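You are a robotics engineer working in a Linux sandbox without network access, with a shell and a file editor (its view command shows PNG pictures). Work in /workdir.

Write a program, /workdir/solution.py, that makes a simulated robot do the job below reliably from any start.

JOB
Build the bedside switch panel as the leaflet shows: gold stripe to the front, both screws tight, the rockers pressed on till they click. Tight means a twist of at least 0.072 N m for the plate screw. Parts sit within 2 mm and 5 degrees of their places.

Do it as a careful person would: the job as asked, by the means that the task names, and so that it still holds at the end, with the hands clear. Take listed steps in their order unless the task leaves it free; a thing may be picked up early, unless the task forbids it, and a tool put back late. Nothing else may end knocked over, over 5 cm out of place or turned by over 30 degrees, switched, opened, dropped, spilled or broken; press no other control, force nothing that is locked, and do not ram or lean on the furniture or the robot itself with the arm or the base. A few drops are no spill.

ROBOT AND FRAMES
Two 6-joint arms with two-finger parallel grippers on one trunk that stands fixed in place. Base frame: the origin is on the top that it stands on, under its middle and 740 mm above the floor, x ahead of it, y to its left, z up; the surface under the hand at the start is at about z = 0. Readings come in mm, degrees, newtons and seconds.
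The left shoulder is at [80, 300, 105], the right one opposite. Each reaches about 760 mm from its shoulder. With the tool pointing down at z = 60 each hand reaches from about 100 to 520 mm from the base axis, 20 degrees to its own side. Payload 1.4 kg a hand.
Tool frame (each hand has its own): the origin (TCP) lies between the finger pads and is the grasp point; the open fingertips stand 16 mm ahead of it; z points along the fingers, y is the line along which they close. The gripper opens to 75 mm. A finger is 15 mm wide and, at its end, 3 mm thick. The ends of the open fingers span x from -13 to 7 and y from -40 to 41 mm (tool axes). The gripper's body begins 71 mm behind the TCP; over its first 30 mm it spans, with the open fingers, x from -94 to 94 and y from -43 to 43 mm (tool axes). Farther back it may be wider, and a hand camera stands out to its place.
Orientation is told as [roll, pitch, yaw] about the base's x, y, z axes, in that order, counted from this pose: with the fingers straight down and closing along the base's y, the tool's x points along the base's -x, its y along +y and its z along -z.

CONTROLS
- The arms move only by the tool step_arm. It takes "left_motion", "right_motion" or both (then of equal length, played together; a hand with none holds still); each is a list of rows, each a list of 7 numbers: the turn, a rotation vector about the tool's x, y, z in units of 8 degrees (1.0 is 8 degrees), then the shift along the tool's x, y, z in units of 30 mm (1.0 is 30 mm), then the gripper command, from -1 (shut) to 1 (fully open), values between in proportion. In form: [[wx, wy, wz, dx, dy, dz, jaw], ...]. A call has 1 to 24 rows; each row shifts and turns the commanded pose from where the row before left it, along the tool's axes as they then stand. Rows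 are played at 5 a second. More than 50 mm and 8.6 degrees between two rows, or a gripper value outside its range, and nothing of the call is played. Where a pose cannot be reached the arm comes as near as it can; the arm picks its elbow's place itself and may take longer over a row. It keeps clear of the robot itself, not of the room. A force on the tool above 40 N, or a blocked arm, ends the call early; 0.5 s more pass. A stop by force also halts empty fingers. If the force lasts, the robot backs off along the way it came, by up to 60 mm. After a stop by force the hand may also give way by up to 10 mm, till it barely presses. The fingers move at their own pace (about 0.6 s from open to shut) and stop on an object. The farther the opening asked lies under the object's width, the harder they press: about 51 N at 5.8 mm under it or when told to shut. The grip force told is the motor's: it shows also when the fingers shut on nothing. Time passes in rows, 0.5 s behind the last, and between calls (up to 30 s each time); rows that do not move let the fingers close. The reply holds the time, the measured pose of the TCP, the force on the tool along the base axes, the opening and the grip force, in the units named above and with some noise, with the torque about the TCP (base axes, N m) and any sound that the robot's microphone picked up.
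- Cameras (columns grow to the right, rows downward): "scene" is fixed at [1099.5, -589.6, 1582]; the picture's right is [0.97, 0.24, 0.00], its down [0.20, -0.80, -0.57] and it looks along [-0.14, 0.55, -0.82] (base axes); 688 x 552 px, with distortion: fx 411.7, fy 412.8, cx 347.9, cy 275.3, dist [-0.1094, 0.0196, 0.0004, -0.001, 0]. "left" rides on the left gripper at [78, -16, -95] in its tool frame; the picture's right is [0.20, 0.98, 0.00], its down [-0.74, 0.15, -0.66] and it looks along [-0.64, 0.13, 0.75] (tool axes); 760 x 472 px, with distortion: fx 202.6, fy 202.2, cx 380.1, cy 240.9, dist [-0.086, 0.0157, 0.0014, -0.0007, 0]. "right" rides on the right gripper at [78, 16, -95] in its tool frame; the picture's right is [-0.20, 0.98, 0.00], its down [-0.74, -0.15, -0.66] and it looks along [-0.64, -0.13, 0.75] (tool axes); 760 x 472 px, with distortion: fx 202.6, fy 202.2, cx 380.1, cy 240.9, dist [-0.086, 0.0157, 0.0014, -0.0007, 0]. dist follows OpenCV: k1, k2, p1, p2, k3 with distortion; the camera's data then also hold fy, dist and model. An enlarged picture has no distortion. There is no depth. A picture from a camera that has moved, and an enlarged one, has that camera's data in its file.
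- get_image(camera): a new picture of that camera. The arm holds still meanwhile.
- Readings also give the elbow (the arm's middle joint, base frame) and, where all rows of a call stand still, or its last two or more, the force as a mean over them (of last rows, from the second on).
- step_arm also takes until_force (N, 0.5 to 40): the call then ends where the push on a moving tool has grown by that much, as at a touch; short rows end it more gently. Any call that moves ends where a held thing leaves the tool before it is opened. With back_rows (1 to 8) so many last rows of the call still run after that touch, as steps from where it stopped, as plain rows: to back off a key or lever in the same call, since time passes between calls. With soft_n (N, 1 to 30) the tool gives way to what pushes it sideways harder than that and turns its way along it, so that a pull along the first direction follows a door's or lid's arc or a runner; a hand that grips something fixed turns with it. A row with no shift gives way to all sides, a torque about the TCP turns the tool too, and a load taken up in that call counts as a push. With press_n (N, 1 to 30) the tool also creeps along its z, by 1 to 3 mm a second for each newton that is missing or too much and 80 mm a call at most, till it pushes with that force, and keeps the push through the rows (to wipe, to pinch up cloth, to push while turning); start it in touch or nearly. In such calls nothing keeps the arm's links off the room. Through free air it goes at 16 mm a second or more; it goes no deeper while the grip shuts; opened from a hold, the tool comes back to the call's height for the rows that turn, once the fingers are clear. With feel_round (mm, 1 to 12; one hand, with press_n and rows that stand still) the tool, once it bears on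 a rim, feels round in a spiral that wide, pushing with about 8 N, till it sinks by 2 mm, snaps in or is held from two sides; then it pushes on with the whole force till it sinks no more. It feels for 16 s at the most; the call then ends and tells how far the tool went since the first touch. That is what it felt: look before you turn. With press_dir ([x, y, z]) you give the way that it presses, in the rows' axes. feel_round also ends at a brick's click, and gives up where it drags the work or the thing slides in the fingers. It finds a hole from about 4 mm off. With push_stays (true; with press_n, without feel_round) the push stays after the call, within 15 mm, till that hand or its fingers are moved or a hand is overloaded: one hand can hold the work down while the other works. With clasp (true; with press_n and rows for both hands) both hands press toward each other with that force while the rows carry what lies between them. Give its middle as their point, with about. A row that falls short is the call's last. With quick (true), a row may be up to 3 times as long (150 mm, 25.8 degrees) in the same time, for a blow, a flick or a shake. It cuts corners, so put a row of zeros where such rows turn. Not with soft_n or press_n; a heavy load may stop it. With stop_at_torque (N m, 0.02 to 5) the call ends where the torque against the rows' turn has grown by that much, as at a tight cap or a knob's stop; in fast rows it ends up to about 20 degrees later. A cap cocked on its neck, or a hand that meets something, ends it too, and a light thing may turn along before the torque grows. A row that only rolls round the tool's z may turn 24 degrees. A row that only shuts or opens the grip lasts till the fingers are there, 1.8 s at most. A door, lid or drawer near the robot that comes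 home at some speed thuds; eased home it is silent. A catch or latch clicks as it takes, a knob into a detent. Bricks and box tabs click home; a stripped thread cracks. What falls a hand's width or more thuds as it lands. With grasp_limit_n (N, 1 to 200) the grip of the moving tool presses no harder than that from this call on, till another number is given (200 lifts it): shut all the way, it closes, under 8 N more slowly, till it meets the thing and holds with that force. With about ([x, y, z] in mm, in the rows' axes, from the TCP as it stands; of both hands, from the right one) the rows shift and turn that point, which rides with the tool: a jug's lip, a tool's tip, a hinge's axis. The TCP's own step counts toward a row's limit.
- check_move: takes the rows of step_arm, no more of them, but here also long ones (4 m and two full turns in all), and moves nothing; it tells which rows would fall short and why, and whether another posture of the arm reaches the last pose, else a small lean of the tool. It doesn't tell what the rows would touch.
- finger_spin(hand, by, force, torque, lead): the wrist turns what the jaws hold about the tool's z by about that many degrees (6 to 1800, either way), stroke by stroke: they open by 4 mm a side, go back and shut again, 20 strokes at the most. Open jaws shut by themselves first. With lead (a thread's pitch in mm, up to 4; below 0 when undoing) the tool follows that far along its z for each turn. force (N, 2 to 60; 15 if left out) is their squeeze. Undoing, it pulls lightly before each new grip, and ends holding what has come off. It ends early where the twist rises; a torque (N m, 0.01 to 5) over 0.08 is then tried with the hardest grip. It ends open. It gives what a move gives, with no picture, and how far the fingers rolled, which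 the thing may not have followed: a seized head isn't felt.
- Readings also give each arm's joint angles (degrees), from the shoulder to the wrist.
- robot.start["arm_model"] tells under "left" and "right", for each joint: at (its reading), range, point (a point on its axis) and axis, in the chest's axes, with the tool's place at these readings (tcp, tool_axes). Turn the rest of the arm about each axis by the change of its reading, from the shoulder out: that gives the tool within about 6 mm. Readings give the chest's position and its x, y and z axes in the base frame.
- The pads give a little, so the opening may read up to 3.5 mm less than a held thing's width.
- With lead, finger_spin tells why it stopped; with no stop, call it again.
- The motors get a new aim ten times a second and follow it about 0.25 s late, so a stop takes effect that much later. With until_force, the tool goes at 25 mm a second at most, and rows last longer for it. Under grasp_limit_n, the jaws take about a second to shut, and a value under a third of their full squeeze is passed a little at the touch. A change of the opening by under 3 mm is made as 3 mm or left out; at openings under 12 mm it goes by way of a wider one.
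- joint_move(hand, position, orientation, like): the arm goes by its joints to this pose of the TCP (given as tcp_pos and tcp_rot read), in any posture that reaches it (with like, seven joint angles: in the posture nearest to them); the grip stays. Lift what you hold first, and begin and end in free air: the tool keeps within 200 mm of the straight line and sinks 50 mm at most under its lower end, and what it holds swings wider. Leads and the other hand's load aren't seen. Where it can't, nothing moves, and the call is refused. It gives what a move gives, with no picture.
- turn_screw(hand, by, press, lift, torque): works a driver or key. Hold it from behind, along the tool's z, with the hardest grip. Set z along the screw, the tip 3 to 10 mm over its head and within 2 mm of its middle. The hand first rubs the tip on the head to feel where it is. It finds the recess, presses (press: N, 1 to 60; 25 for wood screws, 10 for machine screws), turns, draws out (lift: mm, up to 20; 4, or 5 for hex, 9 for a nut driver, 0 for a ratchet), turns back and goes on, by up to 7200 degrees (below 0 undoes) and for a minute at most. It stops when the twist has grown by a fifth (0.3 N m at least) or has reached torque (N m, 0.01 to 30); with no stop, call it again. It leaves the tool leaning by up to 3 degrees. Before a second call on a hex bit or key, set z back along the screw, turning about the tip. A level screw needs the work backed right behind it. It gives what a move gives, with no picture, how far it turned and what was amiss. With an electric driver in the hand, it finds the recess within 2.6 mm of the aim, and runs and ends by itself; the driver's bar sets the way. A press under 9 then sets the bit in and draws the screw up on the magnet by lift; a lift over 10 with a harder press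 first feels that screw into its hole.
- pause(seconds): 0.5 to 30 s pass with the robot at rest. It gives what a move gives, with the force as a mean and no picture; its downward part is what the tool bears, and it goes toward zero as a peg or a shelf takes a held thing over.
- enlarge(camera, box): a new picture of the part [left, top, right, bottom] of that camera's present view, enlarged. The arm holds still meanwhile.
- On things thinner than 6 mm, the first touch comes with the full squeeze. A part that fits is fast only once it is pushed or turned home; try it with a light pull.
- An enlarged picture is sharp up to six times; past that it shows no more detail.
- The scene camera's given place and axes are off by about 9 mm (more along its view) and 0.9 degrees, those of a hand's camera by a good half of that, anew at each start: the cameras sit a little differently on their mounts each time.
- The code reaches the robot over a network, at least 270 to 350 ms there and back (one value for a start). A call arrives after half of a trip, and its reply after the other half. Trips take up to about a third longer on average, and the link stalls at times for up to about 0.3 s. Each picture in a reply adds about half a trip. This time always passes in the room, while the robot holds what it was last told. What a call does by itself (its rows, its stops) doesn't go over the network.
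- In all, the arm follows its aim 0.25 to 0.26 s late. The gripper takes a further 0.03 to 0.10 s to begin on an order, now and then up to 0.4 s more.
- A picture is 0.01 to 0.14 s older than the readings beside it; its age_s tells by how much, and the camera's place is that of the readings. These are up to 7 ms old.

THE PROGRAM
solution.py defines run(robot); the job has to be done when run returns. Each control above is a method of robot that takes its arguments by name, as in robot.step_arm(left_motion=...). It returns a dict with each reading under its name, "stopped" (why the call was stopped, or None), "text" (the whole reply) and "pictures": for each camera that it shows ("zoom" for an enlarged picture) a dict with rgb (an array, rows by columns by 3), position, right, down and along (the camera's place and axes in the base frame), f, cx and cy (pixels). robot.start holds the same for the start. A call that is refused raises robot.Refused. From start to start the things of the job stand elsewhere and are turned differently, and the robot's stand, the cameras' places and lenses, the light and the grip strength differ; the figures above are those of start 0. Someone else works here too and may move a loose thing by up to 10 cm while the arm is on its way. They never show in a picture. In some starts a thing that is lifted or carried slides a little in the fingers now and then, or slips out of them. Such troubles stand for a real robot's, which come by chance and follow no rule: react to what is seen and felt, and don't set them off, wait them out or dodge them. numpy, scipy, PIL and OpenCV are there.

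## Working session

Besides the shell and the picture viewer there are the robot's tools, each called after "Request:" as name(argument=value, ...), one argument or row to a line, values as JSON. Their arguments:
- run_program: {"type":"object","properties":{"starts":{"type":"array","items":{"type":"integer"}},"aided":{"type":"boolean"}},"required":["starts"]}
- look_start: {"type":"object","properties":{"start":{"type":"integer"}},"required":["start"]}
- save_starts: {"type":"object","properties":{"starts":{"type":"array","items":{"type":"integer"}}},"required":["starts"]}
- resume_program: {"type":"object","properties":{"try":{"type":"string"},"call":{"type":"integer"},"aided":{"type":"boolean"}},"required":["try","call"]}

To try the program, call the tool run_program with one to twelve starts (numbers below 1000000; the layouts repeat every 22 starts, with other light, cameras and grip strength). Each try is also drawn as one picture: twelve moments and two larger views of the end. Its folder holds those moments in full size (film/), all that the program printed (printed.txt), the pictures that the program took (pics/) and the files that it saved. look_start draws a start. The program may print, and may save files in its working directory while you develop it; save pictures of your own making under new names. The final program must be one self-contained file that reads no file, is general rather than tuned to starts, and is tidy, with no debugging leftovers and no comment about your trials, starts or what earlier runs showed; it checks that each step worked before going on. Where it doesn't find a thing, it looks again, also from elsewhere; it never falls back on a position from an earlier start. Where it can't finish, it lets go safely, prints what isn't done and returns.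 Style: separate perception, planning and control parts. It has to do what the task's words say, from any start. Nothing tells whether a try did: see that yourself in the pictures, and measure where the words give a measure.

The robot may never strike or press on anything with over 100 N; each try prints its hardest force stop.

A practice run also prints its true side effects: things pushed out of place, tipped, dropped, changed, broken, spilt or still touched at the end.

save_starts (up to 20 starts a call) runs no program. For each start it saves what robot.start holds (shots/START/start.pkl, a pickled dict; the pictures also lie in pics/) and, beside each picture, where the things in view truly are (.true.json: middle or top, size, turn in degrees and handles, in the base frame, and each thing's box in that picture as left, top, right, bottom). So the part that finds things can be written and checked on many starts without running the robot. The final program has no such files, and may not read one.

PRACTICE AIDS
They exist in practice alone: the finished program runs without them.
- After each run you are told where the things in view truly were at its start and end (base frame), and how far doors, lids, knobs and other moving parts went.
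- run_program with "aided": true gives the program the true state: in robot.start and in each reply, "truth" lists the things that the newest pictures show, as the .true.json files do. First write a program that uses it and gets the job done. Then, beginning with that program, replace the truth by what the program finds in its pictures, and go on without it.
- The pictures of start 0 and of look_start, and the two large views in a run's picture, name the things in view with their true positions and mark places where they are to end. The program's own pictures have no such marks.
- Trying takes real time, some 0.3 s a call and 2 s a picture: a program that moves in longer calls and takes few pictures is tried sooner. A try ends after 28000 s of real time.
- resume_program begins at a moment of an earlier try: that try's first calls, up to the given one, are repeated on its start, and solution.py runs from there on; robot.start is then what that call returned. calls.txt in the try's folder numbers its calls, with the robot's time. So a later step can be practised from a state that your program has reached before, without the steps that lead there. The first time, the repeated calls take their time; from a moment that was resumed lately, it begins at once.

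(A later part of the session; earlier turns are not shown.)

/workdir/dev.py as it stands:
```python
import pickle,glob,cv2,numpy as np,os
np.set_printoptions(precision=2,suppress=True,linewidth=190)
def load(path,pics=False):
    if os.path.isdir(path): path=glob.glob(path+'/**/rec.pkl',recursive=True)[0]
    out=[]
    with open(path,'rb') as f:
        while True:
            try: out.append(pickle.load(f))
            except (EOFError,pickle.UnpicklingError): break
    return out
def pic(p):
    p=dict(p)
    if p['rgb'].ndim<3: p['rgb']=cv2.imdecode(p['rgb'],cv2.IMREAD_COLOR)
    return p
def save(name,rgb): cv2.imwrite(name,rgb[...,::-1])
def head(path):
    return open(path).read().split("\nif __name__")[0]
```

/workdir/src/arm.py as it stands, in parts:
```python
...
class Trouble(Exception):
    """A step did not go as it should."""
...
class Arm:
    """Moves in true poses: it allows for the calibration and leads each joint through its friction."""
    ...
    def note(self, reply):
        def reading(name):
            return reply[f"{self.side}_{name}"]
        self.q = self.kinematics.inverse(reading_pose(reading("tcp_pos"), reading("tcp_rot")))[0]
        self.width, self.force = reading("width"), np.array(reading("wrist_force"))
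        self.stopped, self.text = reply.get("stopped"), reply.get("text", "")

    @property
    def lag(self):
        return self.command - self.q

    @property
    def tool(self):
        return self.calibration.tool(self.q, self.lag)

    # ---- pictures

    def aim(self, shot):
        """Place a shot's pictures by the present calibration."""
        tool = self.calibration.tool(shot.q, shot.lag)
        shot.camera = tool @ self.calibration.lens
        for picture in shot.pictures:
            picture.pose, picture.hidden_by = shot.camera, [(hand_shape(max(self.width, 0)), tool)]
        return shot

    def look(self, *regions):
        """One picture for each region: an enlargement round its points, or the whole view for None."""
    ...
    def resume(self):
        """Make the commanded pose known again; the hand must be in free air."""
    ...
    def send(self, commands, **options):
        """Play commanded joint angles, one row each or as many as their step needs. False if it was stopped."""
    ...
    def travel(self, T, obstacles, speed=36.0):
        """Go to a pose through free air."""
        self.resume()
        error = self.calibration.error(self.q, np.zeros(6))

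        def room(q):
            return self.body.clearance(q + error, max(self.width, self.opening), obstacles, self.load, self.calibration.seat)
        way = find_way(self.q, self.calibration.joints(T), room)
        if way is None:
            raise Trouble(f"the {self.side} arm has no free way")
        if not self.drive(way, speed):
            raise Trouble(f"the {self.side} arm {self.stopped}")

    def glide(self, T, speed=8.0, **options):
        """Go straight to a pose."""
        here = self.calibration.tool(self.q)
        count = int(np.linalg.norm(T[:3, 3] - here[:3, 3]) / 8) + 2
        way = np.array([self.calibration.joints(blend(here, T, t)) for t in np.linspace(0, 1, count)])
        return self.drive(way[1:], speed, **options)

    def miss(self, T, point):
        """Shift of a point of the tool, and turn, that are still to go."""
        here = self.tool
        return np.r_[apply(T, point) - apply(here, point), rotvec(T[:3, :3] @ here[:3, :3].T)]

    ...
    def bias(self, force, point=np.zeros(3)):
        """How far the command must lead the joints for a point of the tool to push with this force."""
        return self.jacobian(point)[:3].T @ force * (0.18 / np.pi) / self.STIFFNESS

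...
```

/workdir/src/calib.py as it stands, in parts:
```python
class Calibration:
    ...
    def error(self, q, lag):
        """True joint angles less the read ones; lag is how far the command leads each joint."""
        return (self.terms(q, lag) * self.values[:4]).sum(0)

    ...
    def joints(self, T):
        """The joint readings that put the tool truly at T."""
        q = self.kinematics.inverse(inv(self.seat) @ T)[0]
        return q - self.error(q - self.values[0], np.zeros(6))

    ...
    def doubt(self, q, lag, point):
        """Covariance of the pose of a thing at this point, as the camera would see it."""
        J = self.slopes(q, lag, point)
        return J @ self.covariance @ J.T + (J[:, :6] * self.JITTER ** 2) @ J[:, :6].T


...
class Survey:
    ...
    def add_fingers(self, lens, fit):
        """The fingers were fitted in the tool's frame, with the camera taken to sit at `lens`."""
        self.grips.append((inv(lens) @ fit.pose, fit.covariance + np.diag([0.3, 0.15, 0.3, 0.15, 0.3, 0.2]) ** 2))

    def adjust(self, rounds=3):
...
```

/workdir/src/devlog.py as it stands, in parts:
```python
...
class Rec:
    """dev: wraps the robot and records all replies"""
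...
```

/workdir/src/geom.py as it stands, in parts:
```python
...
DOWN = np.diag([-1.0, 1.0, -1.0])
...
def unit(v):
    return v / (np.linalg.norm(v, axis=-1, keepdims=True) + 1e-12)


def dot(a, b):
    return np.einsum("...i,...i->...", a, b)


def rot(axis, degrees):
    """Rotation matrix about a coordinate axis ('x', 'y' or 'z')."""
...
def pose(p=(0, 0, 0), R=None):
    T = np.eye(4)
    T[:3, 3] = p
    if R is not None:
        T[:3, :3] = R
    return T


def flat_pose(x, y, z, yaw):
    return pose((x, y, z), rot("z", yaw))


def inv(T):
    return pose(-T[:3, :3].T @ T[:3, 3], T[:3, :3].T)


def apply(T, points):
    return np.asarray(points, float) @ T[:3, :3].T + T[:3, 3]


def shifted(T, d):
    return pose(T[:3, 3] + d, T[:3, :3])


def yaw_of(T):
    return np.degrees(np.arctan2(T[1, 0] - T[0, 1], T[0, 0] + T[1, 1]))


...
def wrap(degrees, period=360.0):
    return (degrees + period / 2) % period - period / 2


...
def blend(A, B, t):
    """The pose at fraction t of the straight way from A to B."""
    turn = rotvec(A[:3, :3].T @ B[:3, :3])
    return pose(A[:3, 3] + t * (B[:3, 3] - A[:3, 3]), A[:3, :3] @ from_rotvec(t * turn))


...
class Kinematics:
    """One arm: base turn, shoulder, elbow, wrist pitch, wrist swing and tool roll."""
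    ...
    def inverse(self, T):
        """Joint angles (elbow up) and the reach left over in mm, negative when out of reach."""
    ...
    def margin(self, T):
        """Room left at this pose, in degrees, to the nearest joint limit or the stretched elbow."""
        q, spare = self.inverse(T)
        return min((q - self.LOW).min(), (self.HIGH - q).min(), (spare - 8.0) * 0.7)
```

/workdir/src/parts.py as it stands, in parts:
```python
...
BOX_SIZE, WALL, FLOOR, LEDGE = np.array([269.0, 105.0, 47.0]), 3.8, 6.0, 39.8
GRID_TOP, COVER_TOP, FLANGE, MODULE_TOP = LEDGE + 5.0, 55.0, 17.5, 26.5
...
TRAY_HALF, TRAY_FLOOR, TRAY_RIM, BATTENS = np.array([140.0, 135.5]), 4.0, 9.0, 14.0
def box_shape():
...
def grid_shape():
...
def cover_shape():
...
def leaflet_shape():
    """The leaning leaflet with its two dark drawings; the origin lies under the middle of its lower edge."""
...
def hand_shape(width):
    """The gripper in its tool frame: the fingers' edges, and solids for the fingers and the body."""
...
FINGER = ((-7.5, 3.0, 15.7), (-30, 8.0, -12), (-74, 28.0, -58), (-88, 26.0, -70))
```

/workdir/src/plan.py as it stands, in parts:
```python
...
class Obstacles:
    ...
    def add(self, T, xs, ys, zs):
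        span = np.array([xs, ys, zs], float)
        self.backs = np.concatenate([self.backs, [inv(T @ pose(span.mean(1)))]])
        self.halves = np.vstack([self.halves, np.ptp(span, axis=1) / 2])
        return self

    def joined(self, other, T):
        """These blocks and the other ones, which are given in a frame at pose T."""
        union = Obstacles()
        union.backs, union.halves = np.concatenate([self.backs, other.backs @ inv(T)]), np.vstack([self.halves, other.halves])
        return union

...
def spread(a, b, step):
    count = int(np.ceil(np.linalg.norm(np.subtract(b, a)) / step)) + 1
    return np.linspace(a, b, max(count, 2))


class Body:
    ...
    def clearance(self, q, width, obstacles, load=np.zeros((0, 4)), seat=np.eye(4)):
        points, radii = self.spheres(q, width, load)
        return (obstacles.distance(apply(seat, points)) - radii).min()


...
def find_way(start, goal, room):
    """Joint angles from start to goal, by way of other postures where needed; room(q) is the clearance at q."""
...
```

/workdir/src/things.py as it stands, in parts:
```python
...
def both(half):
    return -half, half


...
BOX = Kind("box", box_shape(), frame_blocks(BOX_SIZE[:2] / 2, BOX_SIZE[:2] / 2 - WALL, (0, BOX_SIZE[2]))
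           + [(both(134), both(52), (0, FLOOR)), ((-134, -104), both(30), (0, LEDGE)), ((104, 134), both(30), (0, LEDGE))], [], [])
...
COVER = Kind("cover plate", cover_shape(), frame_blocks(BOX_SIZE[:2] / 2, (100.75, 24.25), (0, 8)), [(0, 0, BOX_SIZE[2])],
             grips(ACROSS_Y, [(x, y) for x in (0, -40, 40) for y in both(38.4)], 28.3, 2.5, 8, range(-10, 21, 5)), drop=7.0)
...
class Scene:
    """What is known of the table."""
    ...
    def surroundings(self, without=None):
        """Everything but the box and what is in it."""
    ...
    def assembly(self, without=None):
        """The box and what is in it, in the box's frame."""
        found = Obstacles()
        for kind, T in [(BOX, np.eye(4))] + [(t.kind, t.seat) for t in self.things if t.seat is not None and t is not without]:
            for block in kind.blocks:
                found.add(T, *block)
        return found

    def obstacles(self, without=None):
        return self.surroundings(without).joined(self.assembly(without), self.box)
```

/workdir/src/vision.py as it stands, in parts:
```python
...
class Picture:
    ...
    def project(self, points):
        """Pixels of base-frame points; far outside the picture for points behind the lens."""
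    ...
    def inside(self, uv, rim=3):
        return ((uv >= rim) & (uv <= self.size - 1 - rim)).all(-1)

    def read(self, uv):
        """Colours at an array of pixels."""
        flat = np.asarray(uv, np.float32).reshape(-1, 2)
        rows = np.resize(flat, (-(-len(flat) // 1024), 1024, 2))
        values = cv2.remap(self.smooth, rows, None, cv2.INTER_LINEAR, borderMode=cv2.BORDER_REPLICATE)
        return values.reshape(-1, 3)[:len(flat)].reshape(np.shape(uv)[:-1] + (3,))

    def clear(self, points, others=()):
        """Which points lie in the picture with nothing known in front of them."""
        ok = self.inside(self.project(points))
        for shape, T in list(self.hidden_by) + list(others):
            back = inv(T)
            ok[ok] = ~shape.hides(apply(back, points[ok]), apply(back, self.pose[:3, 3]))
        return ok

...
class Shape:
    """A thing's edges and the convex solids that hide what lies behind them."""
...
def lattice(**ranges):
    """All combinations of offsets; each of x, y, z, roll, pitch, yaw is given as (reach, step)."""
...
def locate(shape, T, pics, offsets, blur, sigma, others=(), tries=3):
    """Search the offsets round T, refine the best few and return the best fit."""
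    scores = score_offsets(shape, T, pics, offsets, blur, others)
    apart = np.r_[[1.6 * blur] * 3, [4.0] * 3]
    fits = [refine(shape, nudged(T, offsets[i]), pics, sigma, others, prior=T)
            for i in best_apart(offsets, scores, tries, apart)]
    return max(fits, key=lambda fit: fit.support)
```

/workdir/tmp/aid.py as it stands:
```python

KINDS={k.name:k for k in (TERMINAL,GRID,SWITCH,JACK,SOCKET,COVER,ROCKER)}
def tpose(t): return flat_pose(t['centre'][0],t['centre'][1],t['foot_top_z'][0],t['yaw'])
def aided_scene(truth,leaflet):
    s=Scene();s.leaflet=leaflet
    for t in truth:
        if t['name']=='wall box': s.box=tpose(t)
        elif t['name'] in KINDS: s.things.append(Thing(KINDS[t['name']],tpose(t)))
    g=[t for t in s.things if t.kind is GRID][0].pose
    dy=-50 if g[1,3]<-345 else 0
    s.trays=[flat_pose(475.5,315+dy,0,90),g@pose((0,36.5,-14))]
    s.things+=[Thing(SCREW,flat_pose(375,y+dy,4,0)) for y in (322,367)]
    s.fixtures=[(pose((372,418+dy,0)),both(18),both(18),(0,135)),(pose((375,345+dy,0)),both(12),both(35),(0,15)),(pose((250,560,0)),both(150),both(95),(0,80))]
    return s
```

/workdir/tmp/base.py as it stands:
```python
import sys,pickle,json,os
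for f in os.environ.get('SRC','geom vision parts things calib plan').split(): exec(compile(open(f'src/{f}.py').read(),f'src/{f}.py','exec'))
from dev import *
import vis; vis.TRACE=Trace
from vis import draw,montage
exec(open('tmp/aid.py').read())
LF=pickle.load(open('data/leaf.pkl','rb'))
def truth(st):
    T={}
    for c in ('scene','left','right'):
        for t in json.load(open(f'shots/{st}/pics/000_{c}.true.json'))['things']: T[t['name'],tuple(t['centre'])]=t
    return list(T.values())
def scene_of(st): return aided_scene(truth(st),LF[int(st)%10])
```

```bash
cd /workdir
cat > src/plan2.py <<'E'


def pointing(kinematics, p, lean, swing, roll):
    """Rotation of a tool near p that leans away from its arm, swings toward the middle and rolls."""
    away = p - kinematics.base
    heading = np.degrees(np.arctan2(away[1], away[0]))
    return rot("z", heading) @ rot("y", -lean) @ rot("x", -kinematics.sign * swing) @ rot("z", roll) @ DOWN


def viewpoints(calibration, frame, q, points, distances):
    """Tool poses from which the hand's camera sees the points, the best first; q is the present posture."""
    kinematics, lens, middle = calibration.kinematics, calibration.lens, points.mean(0)
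    aim = rot("x", -33)
    found = []
    for distance, height, round_, roll in itertools.product(distances, (42, 56, 70, 84), range(0, 360, 30), range(0, 360, 30)):
        R = rot("z", round_) @ rot("y", 90 + height)
        camera = pose(middle - distance * R[:, 2], R @ rot("z", roll) @ aim)
        T = camera @ inv(lens)
        if T[2, 3] > 80 and T[2, 2] < -0.5 and kinematics.margin(T) > 6:
            frame.pose = camera
            seen = frame.open_view(points).mean()
            travel = np.abs((kinematics.inverse(T)[0] - q) * (1, 1, 1, 0.7, 0.7, 0.6)).max()
            found.append((seen + height / 250 - distance / 800 - travel / 400, T))
    return [T for _, T in sorted(found, key=lambda item: -item[0])]


class Pushes:
    """Straight fingertip pushes on the box's walls, and what each does to the box, in the box's frame."""

    SPIN = 135.0
    LENGTHS = (5, 10, 16, 24, 34, 46, 60, 80, 100, 125)

    def __init__(self):
        x, y = BOX_SIZE[:2] / 2
        spots = [((s, k * y), (0, -k)) for k in (-1, 1) for s in (-116, -85, -55, -27, 0, 27, 55, 85, 116)]
        spots += [((k * x, s), (-k, 0)) for k in (-1, 1) for s in (-34, -17, 0, 17, 34)]
        rows = []
        for (point, normal), angle in itertools.product(np.array(spots, float), (-30, -15, 0, 15, 30)):
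            way, state, states = rot("z", angle)[:2, :2] @ normal, np.zeros(3), []
            for length in range(1, self.LENGTHS[-1] + 1):
                R = rot("z", state[2])[:2, :2]
                slide = self.response(point, R.T @ way)
                if unit(slide[:2]) @ normal < np.cos(np.radians(28)):
                    break
                state = state + np.r_[R @ slide[:2], slide[2]]
                states.append(state)
                if length in self.LENGTHS:
                    rows.append(np.r_[point, normal, way, length, state, states[length // 2]])
        rows = np.array(rows)
        self.point, self.normal, self.way, self.length = rows[:, 0:2], rows[:, 2:4], rows[:, 4:6], rows[:, 6]
        self.result, self.halfway = rows[:, 7:10], rows[:, 10:13]

    def response(self, point, step):
        """Shift and turn of the box for a small step of a point of it."""
        lever = np.array([-point[1], point[0]])
        turn = lever @ step / (self.SPIN ** 2 + point @ point)
        return np.r_[step - turn * lever, np.degrees(turn)]


def carried(states, local):
    """Points (or x, y, yaw) given in the frames of box states, in the base frame; the two broadcast."""
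    c, s = np.cos(np.radians(states[..., 2])), np.sin(np.radians(states[..., 2]))
    columns = [states[..., 0] + c * local[..., 0] - s * local[..., 1], states[..., 1] + s * local[..., 0] + c * local[..., 1]]
    return np.stack(columns + [states[..., 2] + local[..., 2]] if local.shape[-1] == 3 else columns, -1)


def state_of(T):
    return np.r_[T[:2, 3], yaw_of(T)]


class Yard:
    """The free table between the leaflet and the trays, where the box is pushed about."""

    ORIGIN, CELL, CELLS = np.array([290.0, -260.0]), 15.0, (28, 35)
    TILTS = sorted(itertools.product((0, 12, 24, 36, 46), (0, 15, 30)), key=lambda tilt: np.hypot(*tilt))
    TIP_HEIGHT = 32.0

    def __init__(self, scene, arms):
        self.scene, self.arms, self.pushes = scene, arms, Pushes()
        leaflet = Scene()
        leaflet.leaflet = scene.leaflet
        around = leaflet.surroundings()
        self.tilts = np.full((2, *self.CELLS, 2), np.nan)
        for (k, arm), cell in itertools.product(enumerate(arms), np.ndindex(self.CELLS)):
            p = np.r_[self.ORIGIN + np.array(cell) * self.CELL, self.TIP_HEIGHT + 15]
            if p[1] * arm.kinematics.sign > -90:
                for (lean, swing), roll in itertools.product(self.TILTS, (0, 80 * arm.kinematics.sign)):
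                    T = pose(p, pointing(arm.kinematics, p, lean, swing, roll))
                    if arm.reaches(T, around, 0, rise=25, spare=3):
                        self.tilts[(k, *cell)] = T[:2, 2]
                        break

    def fences(self):
        """Lines (inward normal and offset) along the left tray, the right tray, the leaflet and the table's far edge."""
        left, right = self.scene.trays
        sides = [(-left[:3, 0], apply(left, (-TRAY_HALF[0], 0, 0))), (right[:3, 0], apply(right, (TRAY_HALF[0], 0, 0))),
                 (-self.scene.leaflet[:3, 1], self.scene.leaflet[:3, 3]), (-X, 690 * X)]
        return np.array([np.r_[n[:2], n @ p] for n, p in sides])

    def gaps(self, states):
        """Room between the box and each fence."""
        fences, yaw = self.fences(), np.radians(states[..., 2:])
        along = np.abs(np.cos(yaw) * fences[:, 0] + np.sin(yaw) * fences[:, 1])
        across = np.abs(np.cos(yaw) * fences[:, 1] - np.sin(yaw) * fences[:, 0])
        return states[..., :2] @ fences[:, :2].T - fences[:, 2] - along * BOX_SIZE[0] / 2 - across * BOX_SIZE[1] / 2

    def workable(self, states):
        """For each state and push: whether an arm can make it, and where the box ends."""
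        pushes, states = self.pushes, states[:, None]
        start = carried(states, pushes.point - 8 * pushes.normal)
        end = carried(states, pushes.point + pushes.way * pushes.length[:, None])
        normal = carried(states, pushes.normal) - states[..., :2]
        able = np.ones((2, *start.shape[:2]), bool)
        for p in (start, end):
            i, j = np.moveaxis(np.clip(np.round((p - self.ORIGIN) / self.CELL).astype(int), 0, np.array(self.CELLS) - 1), -1, 0)
            able &= dot(self.tilts[:, i, j], normal) > -0.42
        result = carried(states, pushes.result)
        least = np.minimum(self.gaps(states) - 0.5, 3 + 0.08 * pushes.length[:, None])
        free = (self.gaps(result) > least).all(-1) & (self.gaps(carried(states, pushes.halfway)) > least).all(-1)
        return able.any(0) & free, result

    def plan(self, state, miss, barred=()):
        """The first push of the shortest series after which miss(states) is under one."""
        states, firsts, costs, seen = state[None], np.array([-1]), np.zeros(1), np.zeros(0, int)
        for depth in range(14):
            found = []
            for part in np.array_split(np.arange(len(states)), len(states) // 200 + 1):
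                able, result = self.workable(states[part])
                if not depth:
                    able[:, list(barred)] = False
                i, push = np.nonzero(able)
                cost = costs[part][i] + (self.pushes.length[push] / 150) ** 2
                found.append((result[i, push], np.where(depth, firsts[part][i], push), cost))
            states, firsts, costs = map(np.concatenate, zip(*found))
            if not len(states):
                break
            misses = miss(states)
            if misses.min() < 0.7:
                best = np.argmin(np.where(misses < 0.7, costs + misses, np.inf))
                return firsts[best], depth + 1
            cells = np.round(np.c_[states[:, :2] / 8, states[:, 2] % 360 / 4]).astype(int) @ (1, 200, 40000)
            order = np.argsort(costs, kind="stable")
            keep = order[np.unique(cells[order], return_index=True)[1]]
            keep = keep[~np.isin(cells[keep], seen)]
            keep = keep[np.argsort(misses[keep])[:1200]]
            states, firsts, costs, seen = states[keep], firsts[keep], costs[keep], np.r_[seen, cells[keep]]
        return None, 0

    def strokes(self, box, push, top):
        """Ways for an arm to make a push: (arm, pose at the touch, pose at the end), the best first."""
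        pushes, found = self.pushes, []
        point = apply(box, np.r_[pushes.point[push], 0])
        normal, way = (box[:3, :2] @ v[push] for v in (pushes.normal, pushes.way))
        for arm, (lean, swing), roll in itertools.product(self.arms, self.TILTS, range(-100, 101, 20)):
            R = pointing(arm.kinematics, point + way * pushes.length[push] / 2, lean, swing, roll)
            finger = SHUT_FINGERS @ R.T
            finger[:, 2] += (rise := self.TIP_HEIGHT - finger[:, 2].min())
            finger = finger[finger[:, 2] < top]
            ahead = finger @ normal
            lead = finger[ahead > ahead.max() - 0.7]
            touch = pose(np.r_[point[:2] - lead.mean(0)[:2], rise], R)
            end = shifted(touch, way * pushes.length[push])
            if min(arm.kinematics.margin(T) for T in (touch, end)) > 5:
                low = finger[finger[:, 2] < self.TIP_HEIGHT + 3] @ normal
                cost = np.hypot(lean, swing) + 4 * (ahead.max() - low.max()) + abs(roll) / 10
                found.append((cost, arm, touch, end))
        return [item[1:] for item in sorted(found, key=lambda item: item[0])]


SHUT_FINGERS = np.array([p for (x0, y0, z0), (x1, y1, z1) in zip(FINGER, FINGER[1:]) for k in (-1, 1)
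                         for a, b in (((6, k * (y0 - 1.5), z0), (6, k * (y1 - 1.5), z1)), ((x0, k, z0), (x1, k, z1)))
                         for p in spread(a, b, 1.0)])
E
python3 - <<'E'
p='/workdir/src/arm.py';s=open(p).read()
s=s.replace("""    # ---- pictures
""","""    def room(self, q, obstacles, width, load=None):
        \"\"\"The arm's clearance at these joint readings.\"\"\"
        true = q + self.calibration.error(q, np.zeros(6))
        return self.body.clearance(true, width, obstacles, self.load if load is None else load, self.calibration.seat)

    def reaches(self, T, obstacles, width, rise=0.0, spare=0.0, load=None):
        \"\"\"Whether the tool can stand at T, and `rise` above it, with some room to spare.\"\"\"
        back, offsets = inv(self.calibration.seat), self.calibration.values[0]
        postures = []
        for dz in {0.0, rise}:
            q, left = self.kinematics.inverse(back @ shifted(T, (0, 0, dz)))
            low, high = Kinematics.LOW + np.maximum(offsets, 0), Kinematics.HIGH + np.minimum(offsets, 0)
            if min((q - low).min(), (high - q).min(), (left - 8.0) * 0.7) < 2.0 + spare:
                return False
            postures.append(q)
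        load = self.load if load is None else load
        return all(self.body.clearance(q, width, obstacles, load, self.calibration.seat) > spare for q in postures)

    # ---- pictures
""")
s=s.replace("""        error = self.calibration.error(self.q, np.zeros(6))

        def room(q):
            return self.body.clearance(q + error, max(self.width, self.opening), obstacles, self.load, self.calibration.seat)
        way = find_way(self.q, self.calibration.joints(T), room)
""","""        way = find_way(self.q, self.calibration.joints(T), lambda q: self.room(q, obstacles, max(self.width, self.opening)))
""")
s=s.replace("""    def miss(self, T, point):""","""    def shove(self, T, force=np.zeros(3)):
        \"\"\"Go to a pose against a load: the command keeps its lead over the joints, and adds one for `force`.\"\"\"
        count = int(np.linalg.norm(T[:3, 3] - self.tool[:3, 3]) / 9) + 2
        goal = self.calibration.joints(T) + self.lag + self.bias(force)
        return self.send([*np.linspace(self.command, goal, count + 1)[1:], goal])

    def miss(self, T, point):""")
open(p,'w').write(s)
p='/workdir/src/vision.py';s=open(p).read()
s=s.replace("""    def clear(self, points, others=()):""","""    def open_view(self, points):
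        \"\"\"Which points lie in the part of a hand camera's whole view that the hand leaves free.\"\"\"
        uv = self.project(points)
        return self.inside(uv, 8) & (uv[:, 1] < 215 + np.maximum(np.abs(uv[:, 0] - self.centre[0]) - 150, 0))

    def clear(self, points, others=()):""")
open(p,'w').write(s)
E
cat > tmp/p1.py <<'E'
import os;os.environ['SRC']='geom vision parts things calib plan plan2 arm'
from dev import head;exec(head('tmp/base.py'))
class R: pass
def fake_arms(st):
    r=R();r.start=pickle.load(open(f'shots/{st}/start.pkl','rb'));A=[Arm(r,s) for s in('left','right')]
    return A
def station(yard,name):
    f=yard.fences()
    k,turn={'L0':(0,0),'L180':(0,180),'R0':(1,0),'R180':(1,180),'M90':(2,90),'M-90':(2,-90)}[name]
    yaw=turn+wrap(np.degrees(np.arctan2(f[k,1],f[k,0]))+90-turn,180)
    want,tol=({k:12,2:22},{k:9,2:18}) if k<2 else ({2:24,1:30},{2:14,1:22})
    def miss(S):
        g=yard.gaps(S)
        return np.max([np.abs(g[...,i]-want[i])/tol[i] for i in want]+[np.abs(wrap(S[...,2]-yaw))/5],0)
    return miss
if __name__=='__main__':
  for st in sys.argv[1:]:
    s=scene_of(st);t0=time.time();yard=Yard(s,fake_arms(st));print('table',round(time.time()-t0,1),len(yard.pushes.length))
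    if len(sys.argv)==2:
        for i in range(0,28,2): print(''.join(''.join(' .' if np.isnan(t[0]) else str(int(np.degrees(np.arcsin(np.hypot(*t)))/10+.5)).rjust(2) for t in yard.tilts[k,i,::-1])[slice(0,50) if k==0 else slice(20,70)]+' |' for k in(0,1)))
    S=state_of(s.box);rng=np.random.default_rng(0)
    for name in('R0','L0','M90','L0'):
        miss=station(yard,name);log=[];t0=time.time();S0=S
        while miss(S)>1 and len(log)<20:
            p,n=yard.plan(S,miss)
            if p is None: log.append('FAIL');break
            L=yard.pushes.length[p];S=carried(S,yard.pushes.result[p]+rng.normal(size=3)*(1+.03*L,1+.03*L,.3+.02*L));log.append(n)
        print(st,S0.round(),name,log,round(time.time()-t0,1))
E
./py tmp/p1.py 1
```

```text
table 5.5 988
 0 0 0 0 5 . . . . . . . . . . . . . . . . . . . . | . . . . . . . . . . . . . . . . . . . . . . . 0 0 |
 0 0 0 0 0 0 0 0 0 0 0 0 0 0 0 0 2 2 2 4 5 5 . . . | . . . . . . . . 2 2 2 0 0 0 0 0 0 0 0 0 0 0 0 0 0 |
 0 0 0 0 0 0 0 0 0 0 0 0 0 0 0 1 1 1 3 3 3 4 4 . . | . . . 2 2 2 2 2 1 1 1 1 1 0 0 0 0 0 0 0 0 0 0 0 0 |
 0 0 0 0 0 0 0 0 0 0 0 0 0 0 1 1 1 2 2 2 4 4 4 . . | . 5 4 4 4 4 2 2 2 2 2 1 1 1 1 1 0 0 0 0 0 0 0 0 0 |
 0 0 0 0 0 0 0 0 0 0 0 0 0 0 1 1 1 2 2 3 4 4 5 . . | . . 5 5 5 4 4 4 2 2 2 2 2 1 1 1 1 0 0 0 0 0 0 0 0 |
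 0 0 0 0 0 0 0 0 0 0 0 0 0 0 1 1 2 2 3 3 4 5 5 . . | . . . . . 5 5 4 4 4 4 2 2 2 2 1 1 1 0 0 0 0 0 0 0 |
 0 0 0 0 0 0 0 0 0 0 1 1 1 1 1 1 2 2 3 4 4 5 5 . . | . . . . . . . . 5 5 4 4 4 2 2 1 1 1 0 0 0 0 0 0 0 |
 0 0 0 0 0 1 1 1 1 1 1 1 1 1 1 2 2 2 3 4 4 5 . . . | . . . . . . . . . . 5 5 4 3 2 2 2 1 1 1 0 0 0 0 0 |
 1 1 1 1 1 1 1 1 1 1 1 2 2 2 2 2 2 3 4 4 4 5 . . . | . . . . . . . . . . 5 5 4 3 2 2 2 1 1 1 1 1 1 1 1 |
 1 1 1 1 1 1 2 2 2 2 2 2 2 2 2 2 4 4 4 4 5 5 . . . | . . . . . . . . . . 5 5 5 3 3 3 2 2 2 1 1 1 1 1 1 |
 2 2 2 2 2 2 2 2 2 2 2 4 4 4 4 4 4 4 5 5 5 . . . . | . . . . . . . . . . 5 5 5 4 4 3 2 2 2 2 2 2 2 2 2 |
 2 2 2 2 2 4 4 4 4 4 4 4 4 4 4 4 5 5 5 . . . . . . | . . . . . . . . . . 5 5 5 4 4 4 4 4 4 4 2 2 2 2 2 |
 4 4 4 4 4 4 4 4 4 4 4 5 5 5 5 5 5 5 . . . . . . . | . . . . . . . . . . . . 5 5 5 4 4 4 4 4 4 4 4 4 4 |
 4 4 5 5 5 5 5 5 5 5 5 5 5 . . . . . . . . . . . . | . . . . . . . . . . . . . . 5 5 5 5 5 5 5 5 4 4 4 |
1 [504.  17.  52.] R0 [3, 3, 3, 2, 1] 2.3
1 [ 467. -115.   -2.] L0 [3, 2, 1] 0.9
1 [465. 107.   1.] M90 [6, 5, 4, 3, 2, 1, 1] 7.1
1 [380.  -6.  96.] L0 [5, 4, 3, 2, 2, 1] 4.6
```

```bash
cd /workdir; python3 - <<'E'
p='/workdir/src/things.py';s=open(p).read()
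s=s.replace("""    def obstacles(self, without=None):""","""    def assembly_shape(self):
        shape = Shape().add(BOX.shape)
        for thing in self.things:
            if thing.seat is not None:
                shape.add(thing.kind.shape, thing.seat)
        return shape

    def holds(self, kind):
        return [thing for thing in self.things if thing.kind is kind and thing.seat is not None]

    def obstacles(self, without=None):""")
open(p,'w').write(s)
p='/workdir/src/plan2.py';s=open(p).read()
s=s.replace("""    def workable(self, states):""","""    def station(self, yaw, fence):
        \"\"\"A measure of how far box states lie from standing at this yaw along a fence; under one is near enough.\"\"\"
        normal = self.fences()[fence]
        yaw += wrap(np.degrees(np.arctan2(normal[1], normal[0])) + 90 - yaw, 180)
        wanted = {fence: (12, 9), 2: (22, 18)} if fence < 2 else {2: (24, 14), 1: (30, 22)}

        def miss(states):
            gaps = self.gaps(states)
            return np.max([np.abs(gaps[..., i] - gap) / play for i, (gap, play) in wanted.items()]
                          + [np.abs(wrap(states[..., 2] - yaw)) / 5], 0)
        return miss

    def workable(self, states):""")
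open(p,'w').write(s)
E
cat > src/bench.py <<'E'


# ======================================================================================
# Control: looking at things and pushing the box
# ======================================================================================


class Bench:
    """Both arms and the table."""

    REST = np.array([-4.0, 8.0, 78.0, 72.0, 90.0, 0.0])

    def __init__(self, robot):
        self.robot, self.scene, self.yard = robot, Scene(), None
        self.arms = self.left, self.right = Arm(robot, "left"), Arm(robot, "right")
        self.active, self.box_moves = None, 0

    def use(self, arm):
        """Clear the table for this arm."""
        if self.active not in (None, arm):
            self.park(self.active)
        self.active = arm
        return arm

    def park(self, arm):
        arm.travel(arm.calibration.tool(self.REST), self.scene.obstacles())

    def face(self, arm, points, distances, skip=0):
        """Take the hand to where its camera sees these points well."""
        obstacles = self.scene.obstacles()
        for T in viewpoints(arm.calibration, arm.frame, arm.q, points, distances):
            if arm.reaches(T, obstacles, max(arm.width, arm.opening), spare=6):
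                skip -= 1
                if skip < 0:
                    return arm.travel(T, obstacles)
        raise Trouble("there is no place to look from")

    def see_box(self, arm, shift, turn):
        """Find the box again, up to `shift` mm and `turn` degrees from where it is thought to be."""
        scene, shape = self.scene, self.scene.assembly_shape()
        rim = apply(scene.box, [(x, y, 40) for x in np.linspace(-140, 140, 7) for y in both(56)])
        for attempt in range(3):
            self.face(arm, rim, (190, 240, 300), skip=8 * attempt)
            shot = arm.look(None)
            offsets = lattice(x=(shift, 3), y=(shift, 3), z=(3, 3), yaw=(turn, 1.5))
            fit = locate(shape, scene.box, shot.pictures, offsets, 2.5, [shift, shift, 3, 0.7, 0.7, turn])
            self.robot.note('box', guess=scene.box, fit=fit.pose, support=fit.support, amount=fit.amount)
            if fit.support > 0.45 and fit.amount > 40:
                key = ("box", self.box_moves)
                arm.survey.add(key, 0.0, shot, fit)
                arm.survey.adjust()
                scene.box = flat_pose(*arm.survey.places[key][:2, 3], 0, yaw_of(arm.survey.places[key]))
                return
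            shift, turn = 1.5 * shift, 1.5 * turn
        raise Trouble("the box is not where it was")

    def push(self, push):
        """Make one push and see what came of it; False if no arm can make it."""
        scene, pushes = self.scene, self.yard.pushes
        top = COVER_TOP if scene.holds(COVER) else BOX_SIZE[2]
        normal = scene.box[:3, :2] @ pushes.normal[push]
        state = carried(state_of(scene.box), pushes.result[push])
        after = flat_pose(*state[:2], 0, state[2])
        before, around = scene.obstacles(), scene.surroundings()
        later = around.joined(scene.assembly(), shifted(after, 6 * normal))
        for arm, touch, end in self.yard.strokes(scene.box, push, top):
            start = shifted(touch, -8 * normal)
            if arm.reaches(start, before, 0, rise=30, spare=1) and arm.reaches(end, later, 0, rise=30):
                break
        else:
            return False
        self.use(arm).opening = 0
        arm.travel(shifted(start, 30 * Z), before)
        arm.glide(start, 14)
        self.box_moves += 1
        count = int(pushes.length[push] / 45) + 1
        log = []
        for t in [*np.linspace(0, 1, count + 1)[1:], 1, 1, 1]:
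            if np.linalg.norm(arm.miss(end, np.zeros(3))[:2]) > 2.5 and not arm.shove(blend(touch, end, t)):
                break
            log.append((t, arm.tool, arm.lag, arm.force))
        reached = arm.tool
        away = shifted(reached, -8 * normal)
        arm.glide(away, 12)
        arm.glide(shifted(away, 30 * Z), 20)
        self.robot.note('push', before=scene.box, after=after, touch=touch, end=end, reached=reached, push=push, side=arm.side, log=log,
                        point=pushes.point[push], normal=pushes.normal[push], way=pushes.way[push], length=pushes.length[push])
        scene.box = after
        self.see_box(arm, 12 + 0.12 * pushes.length[push], 4 + 0.05 * pushes.length[push])
        return True

    def move_box(self, miss):
        barred = []
        for _ in range(40):
            if miss(state_of(self.scene.box)) < 1:
                return
            push, _ = self.yard.plan(state_of(self.scene.box), miss, barred)
            if push is None:
                break
            pushes = self.yard.pushes
            alike = (pushes.point == pushes.point[push]).all(1) & (pushes.length >= pushes.length[push])
            barred = [] if self.push(push) else barred + list(np.flatnonzero(alike))
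        raise Trouble("the box can't be pushed to where it is needed")
E
cat > tmp/x0.py <<'E'

def tool(p,yaw=0,lean=0,swing=0):
    return pose(p,rot('z',yaw)@rot('y',-lean)@rot('x',swing)@DOWN)
def quick_cal(b,a,TR):
    side=a.side;sg=a.kinematics.sign;c=a.calibration;a.resume();ob=b.scene.obstacles();b.use(a)
    p=a.tool[:3,3];a.glide(tool((p[0]+20,p[1],190),0,15),30);S=[]
    for T in (tool((430,sg*300,220),0,25),tool((430,sg*260,200),-sg*40,20),pose((470,sg*250,200),rot('y',-20)@rot('z',-sg*100)@DOWN),pose((490,sg*200,200),rot('z',-sg*20)@rot('y',-20)@rot('x',-sg*20)@rot('z',-sg*100)@DOWN)):
        a.travel(T,ob);S.append(a.look(None))
    for o in S: o.pictures[0].pose=c.lens;o.pictures[0].hidden_by=[]
    f=locate(hand_shape(75),np.eye(4),[o.pictures[0] for o in S],lattice(x=(9,3),y=(9,1.5),z=(9,3)),1.5,[5,5,5,.7,.7,.7])
    a.survey.add_fingers(c.lens,f);a.survey.adjust()
    SH={'wall box':box_shape(),'grid frame':grid_shape(),'cover plate':cover_shape()}
    todo=[(0,'grid frame'),(1,'grid frame'),(1,'cover plate'),(0,'cover plate'),(2,'cover plate'),(2,'grid frame'),(3,'wall box'),(0,'wall box'),(1,'wall box')] if side=='right' else [(3,'wall box'),(0,'wall box'),(1,'wall box'),(2,'wall box')]
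    for j,(i,name) in enumerate(todo):
        o=a.aim(S[i]);T=a.survey.places.get(name,TR[name])
        sd=np.sqrt(np.diag(c.doubt(o.q,o.lag,T[:3,3])))
        off=lattice(x=(27,3),y=(27,3),z=(16,4),yaw=(4,2),roll=(3,3),pitch=(3,3)) if j==0 else lattice(x=(15,2.5),y=(15,2.5),z=(6,3),yaw=(3,1.5))
        f=locate(SH[name],T,o.pictures,off,2.5,[20]*3+[5]*3 if j==0 else np.maximum(sd*2,[8,8,2,.5,.5,2]))
        if f.support>.45 and f.amount>25: a.survey.add(name,TR[name][2,3],o,f);a.survey.adjust()
    return [a.aim(o).pictures[0] for o in S]
def aided_start(robot,cls):
    b=cls(robot);TR={t['name']:tpose(t) for t in robot.start['truth']}
    b.scene=aided_scene(robot.start['truth'],flat_pose(305,0,0,90))
    P=quick_cal(b,b.left,TR)+quick_cal(b,b.right,TR)
    f=locate(leaflet_shape(),flat_pose(305,0,0,90),P,lattice(x=(20,4),y=(60,4),yaw=(6,1.5)),3,[50,50,.3,.1,.1,5])
    b.scene.leaflet=flat_pose(*f.pose[:2,3],0,yaw_of(f.pose));print('leaflet',state_of(f.pose).round(),round(f.support,2))
    b.yard=Yard(b.scene,b.arms)
    return b
E
cat > tmp/x2.py <<'E'
def run(robot):
    robot=Rec(robot);b=aided_start(robot,Bench)
    try:
        for st in ((0,1),(0,0),(90,2)):
            n=b.box_moves;b.move_box(b.yard.station(*st));print(st,b.box_moves-n,state_of(b.scene.box).round(),robot.n)
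    except Trouble as e: print(e)
    b.park(b.active)
E
cat > mkx.sh <<'E'
#!/bin/bash
cat src/geom.py src/vision.py src/parts.py src/things.py src/calib.py src/plan.py src/plan2.py src/arm.py src/bench.py $(ls src/build.py 2>/dev/null) src/devlog.py tmp/aid.py tmp/x0.py "$@" > solution.py; python3 -m pyflakes solution.py 2>/dev/null | head; python3 -c "import solution"
E
chmod +x mkx.sh; ./mkx.sh tmp/x2.py
cat > tmp/fake.py <<'E'
"""dry run: kinematic fake robot (no pictures)"""
E
python3 -c "
import json
for st in (0,1,2,3,4,5,6,7,8,9): print(st,[ (t['centre'][:2],t['yaw']) for t in json.load(open(f'/workdir/shots/{st}/pics/000_scene.true.json'))['things'] if t['name']=='wall box'],len(json.load(open(f'/workdir/shots/{st}/pics/000_scene.true.json'))['things']))"
```

```text
0 [([473.0, -3.0], -49.0)] 16
1 [([504.0, 17.0], 52.0)] 16
2 [([475.0, 24.0], 21.0)] 16
3 [([487.0, -8.0], 146.0)] 16
4 [([520.0, -21.0], 46.0)] 16
5 [([498.0, 24.0], -7.0)] 16
6 [([477.0, -7.0], -161.0)] 16
7 [([500.0, -11.0], 16.0)] 16
8 [([498.0, -27.0], -7.0)] 16
9 [([472.0, 78.0], -168.0)] 16
```

Request:
run_program(
  starts=[1,0,3],
  aided=true,
)

```text
start 1: the program ran to its end; ended at 1074 s after 468 calls; force stops 0; side effects: none; picture: runs/013_start1/film.png
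truly, at the start (base frame, mm): wall box middle [504.0, 17.0, 24.0], turned 52.0 degrees; grid frame middle [515.0, -316.0, 17.0], turned 90.0 degrees; switch module middle [563.0, 211.0, 19.0], turned 90.0 degrees; switch module middle [563.0, 263.0, 19.0], turned 90.0 degrees; cover plate middle [403.0, -316.0, 18.0], turned 90.0 degrees; switch module middle [563.0, 315.0, 19.0], turned 90.0 degrees; switch module middle [581.0, 418.0, 19.0], turned -30.0 degrees; switch module middle [469.0, 481.0, 15.0], turned -89.0 degrees; terminal block middle [580.0, -316.0, 14.0], turned 90.0 degrees; telephone jack module middle [400.0, 207.0, 17.0], turned 90.0 degrees; socket module middle [400.0, 270.0, 17.0], turned 90.0 degrees; switch rocker middle [487.0, 211.0, 10.0], turned 90.0 degrees; switch rocker middle [487.0, 419.0, 10.0], turned 90.0 degrees; switch rocker middle [487.0, 263.0, 10.0], turned 90.0 degrees; switch rocker middle [471.0, 308.0, 10.0], turned 59.0 degrees; switch rocker middle [487.0, 367.0, 10.0], turned 90.0 degrees
truly, at the end (base frame, mm): wall box middle [472.0, -22.0, 24.0], turned 79.0 degrees; grid frame middle [515.0, -316.0, 17.0], turned 90.0 degrees; switch module middle [563.0, 211.0, 19.0], turned 90.0 degrees; switch module middle [563.0, 263.0, 19.0], turned 90.0 degrees; cover plate middle [403.0, -317.0, 18.0], turned 90.0 degrees; switch module middle [563.0, 315.0, 19.0], turned 90.0 degrees; switch module middle [581.0, 418.0, 19.0], turned -30.0 degrees; switch module middle [469.0, 481.0, 15.0], turned -89.0 degrees; terminal block middle [580.0, -316.0, 14.0], turned 90.0 degrees; telephone jack module middle [400.0, 207.0, 17.0], turned 90.0 degrees; socket module middle [400.0, 270.0, 17.0], turned 90.0 degrees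; switch rocker middle [487.0, 211.0, 10.0], turned 90.0 degrees; switch rocker middle [487.0, 419.0, 10.0], turned 90.0 degrees; switch rocker middle [487.0, 263.0, 10.0], turned 90.0 degrees; switch rocker middle [471.0, 308.0, 10.0], turned 59.0 degrees; switch rocker middle [487.0, 367.0, 10.0], turned 90.0 degrees
leaflet [309. -12.  93.] 0.76
(0, 1) 7 [ 493. -108.   -4.] 101
(0, 0) 22 [477. 101.   1.] 344
the box is not where it was

start 0: the program ran to its end; ended at 373 s after 154 calls; force stops 0; side effects: none; picture: runs/013_start0/film.png
truly, at the start (base frame, mm): wall box middle [473.0, -3.0, 24.0], turned -49.0 degrees; grid frame middle [519.0, -310.0, 17.0], turned 91.0 degrees; switch module middle [563.0, 211.0, 19.0], turned 90.0 degrees; switch module middle [563.0, 263.0, 19.0], turned 90.0 degrees; cover plate middle [407.0, -312.0, 18.0], turned 91.0 degrees; switch module middle [478.0, 486.0, 15.0], turned -157.0 degrees; switch module middle [563.0, 367.0, 19.0], turned 90.0 degrees; switch module middle [563.0, 419.0, 19.0], turned 90.0 degrees; terminal block middle [584.0, -309.0, 14.0], turned 91.0 degrees; telephone jack module middle [400.0, 207.0, 17.0], turned 90.0 degrees; socket module middle [400.0, 270.0, 17.0], turned 90.0 degrees; switch rocker middle [487.0, 211.0, 10.0], turned 90.0 degrees; switch rocker middle [487.0, 419.0, 10.0], turned 90.0 degrees; switch rocker middle [487.0, 263.0, 10.0], turned 90.0 degrees; switch rocker middle [487.0, 315.0, 10.0], turned 90.0 degrees; switch rocker middle [487.0, 367.0, 10.0], turned 90.0 degrees
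truly, at the end (base frame, mm): wall box middle [386.0, 12.0, 24.0], turned 95.0 degrees; grid frame middle [519.0, -310.0, 17.0], turned 91.0 degrees; switch module middle [563.0, 211.0, 19.0], turned 90.0 degrees; switch module middle [563.0, 263.0, 19.0], turned 90.0 degrees; cover plate middle [407.0, -312.0, 18.0], turned 91.0 degrees; switch module middle [478.0, 486.0, 15.0], turned -157.0 degrees; switch module middle [563.0, 367.0, 19.0], turned 90.0 degrees; switch module middle [563.0, 419.0, 19.0], turned 90.0 degrees; terminal block middle [584.0, -309.0, 14.0], turned 91.0 degrees; telephone jack module middle [400.0, 207.0, 17.0], turned 90.0 degrees; socket module middle [400.0, 270.0, 17.0], turned 90.0 degrees; switch rocker middle [487.0, 211.0, 10.0], turned 90.0 degrees; switch rocker middle [487.0, 419.0, 10.0], turned 90.0 degrees; switch rocker middle [487.0, 263.0, 10.0], turned 90.0 degrees; switch rocker middle [487.0, 315.0, 10.0], turned 90.0 degrees; switch rocker middle [487.0, 367.0, 10.0], turned 90.0 degrees
leaflet [298.  25.  93.] 0.72
(0, 1) 3 [450. -93.   5.] 57
(0, 0) 2 [458. 111.   3.] 81
(90, 2) 6 [385.  14.  95.] 153

start 3: the program ran to its end; ended at 872 s after 347 calls; force stops 0; side effects: none; picture: runs/013_start3/film.png
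truly, at the start (base frame, mm): wall box middle [487.0, -8.0, 24.0], turned 146.0 degrees; grid frame middle [504.0, -301.0, 17.0], turned 92.0 degrees; switch module middle [563.0, 211.0, 19.0], turned 90.0 degrees; switch module middle [585.0, 489.0, 15.0], turned -64.0 degrees; cover plate middle [392.0, -304.0, 18.0], turned 92.0 degrees; switch module middle [563.0, 315.0, 19.0], turned 90.0 degrees; switch module middle [563.0, 367.0, 19.0], turned 90.0 degrees; switch module middle [563.0, 419.0, 19.0], turned 90.0 degrees; terminal block middle [569.0, -299.0, 14.0], turned 92.0 degrees; telephone jack module middle [400.0, 207.0, 17.0], turned 90.0 degrees; socket module middle [400.0, 270.0, 17.0], turned 90.0 degrees; switch rocker middle [467.0, 221.0, 10.0], turned 72.0 degrees; switch rocker middle [487.0, 419.0, 10.0], turned 90.0 degrees; switch rocker middle [487.0, 263.0, 10.0], turned 90.0 degrees; switch rocker middle [473.0, 306.0, 10.0], turned -84.0 degrees; switch rocker middle [487.0, 367.0, 10.0], turned 90.0 degrees
truly, at the end (base frame, mm): wall box middle [478.0, 9.0, 24.0], turned 73.0 degrees; grid frame middle [504.0, -301.0, 17.0], turned 92.0 degrees; switch module middle [563.0, 211.0, 19.0], turned 90.0 degrees; switch module middle [585.0, 489.0, 15.0], turned -64.0 degrees; cover plate middle [392.0, -304.0, 18.0], turned 92.0 degrees; switch module middle [563.0, 315.0, 19.0], turned 90.0 degrees; switch module middle [563.0, 367.0, 19.0], turned 90.0 degrees; switch module middle [563.0, 419.0, 19.0], turned 90.0 degrees; terminal block middle [569.0, -299.0, 14.0], turned 92.0 degrees; telephone jack module middle [400.0, 207.0, 17.0], turned 90.0 degrees; socket module middle [400.0, 270.0, 17.0], turned 90.0 degrees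; switch rocker middle [467.0, 221.0, 10.0], turned 72.0 degrees; switch rocker middle [487.0, 419.0, 10.0], turned 90.0 degrees; switch rocker middle [487.0, 263.0, 10.0], turned 90.0 degrees; switch rocker middle [473.0, 306.0, 10.0], turned -84.0 degrees; switch rocker middle [487.0, 367.0, 10.0], turned 90.0 degrees
leaflet [306.  -1.  90.] 0.8
(0, 1) 20 [471. -92.   4.] 247
(0, 0) 3 [467. 106.  -3.] 279
the box is not where it was
```

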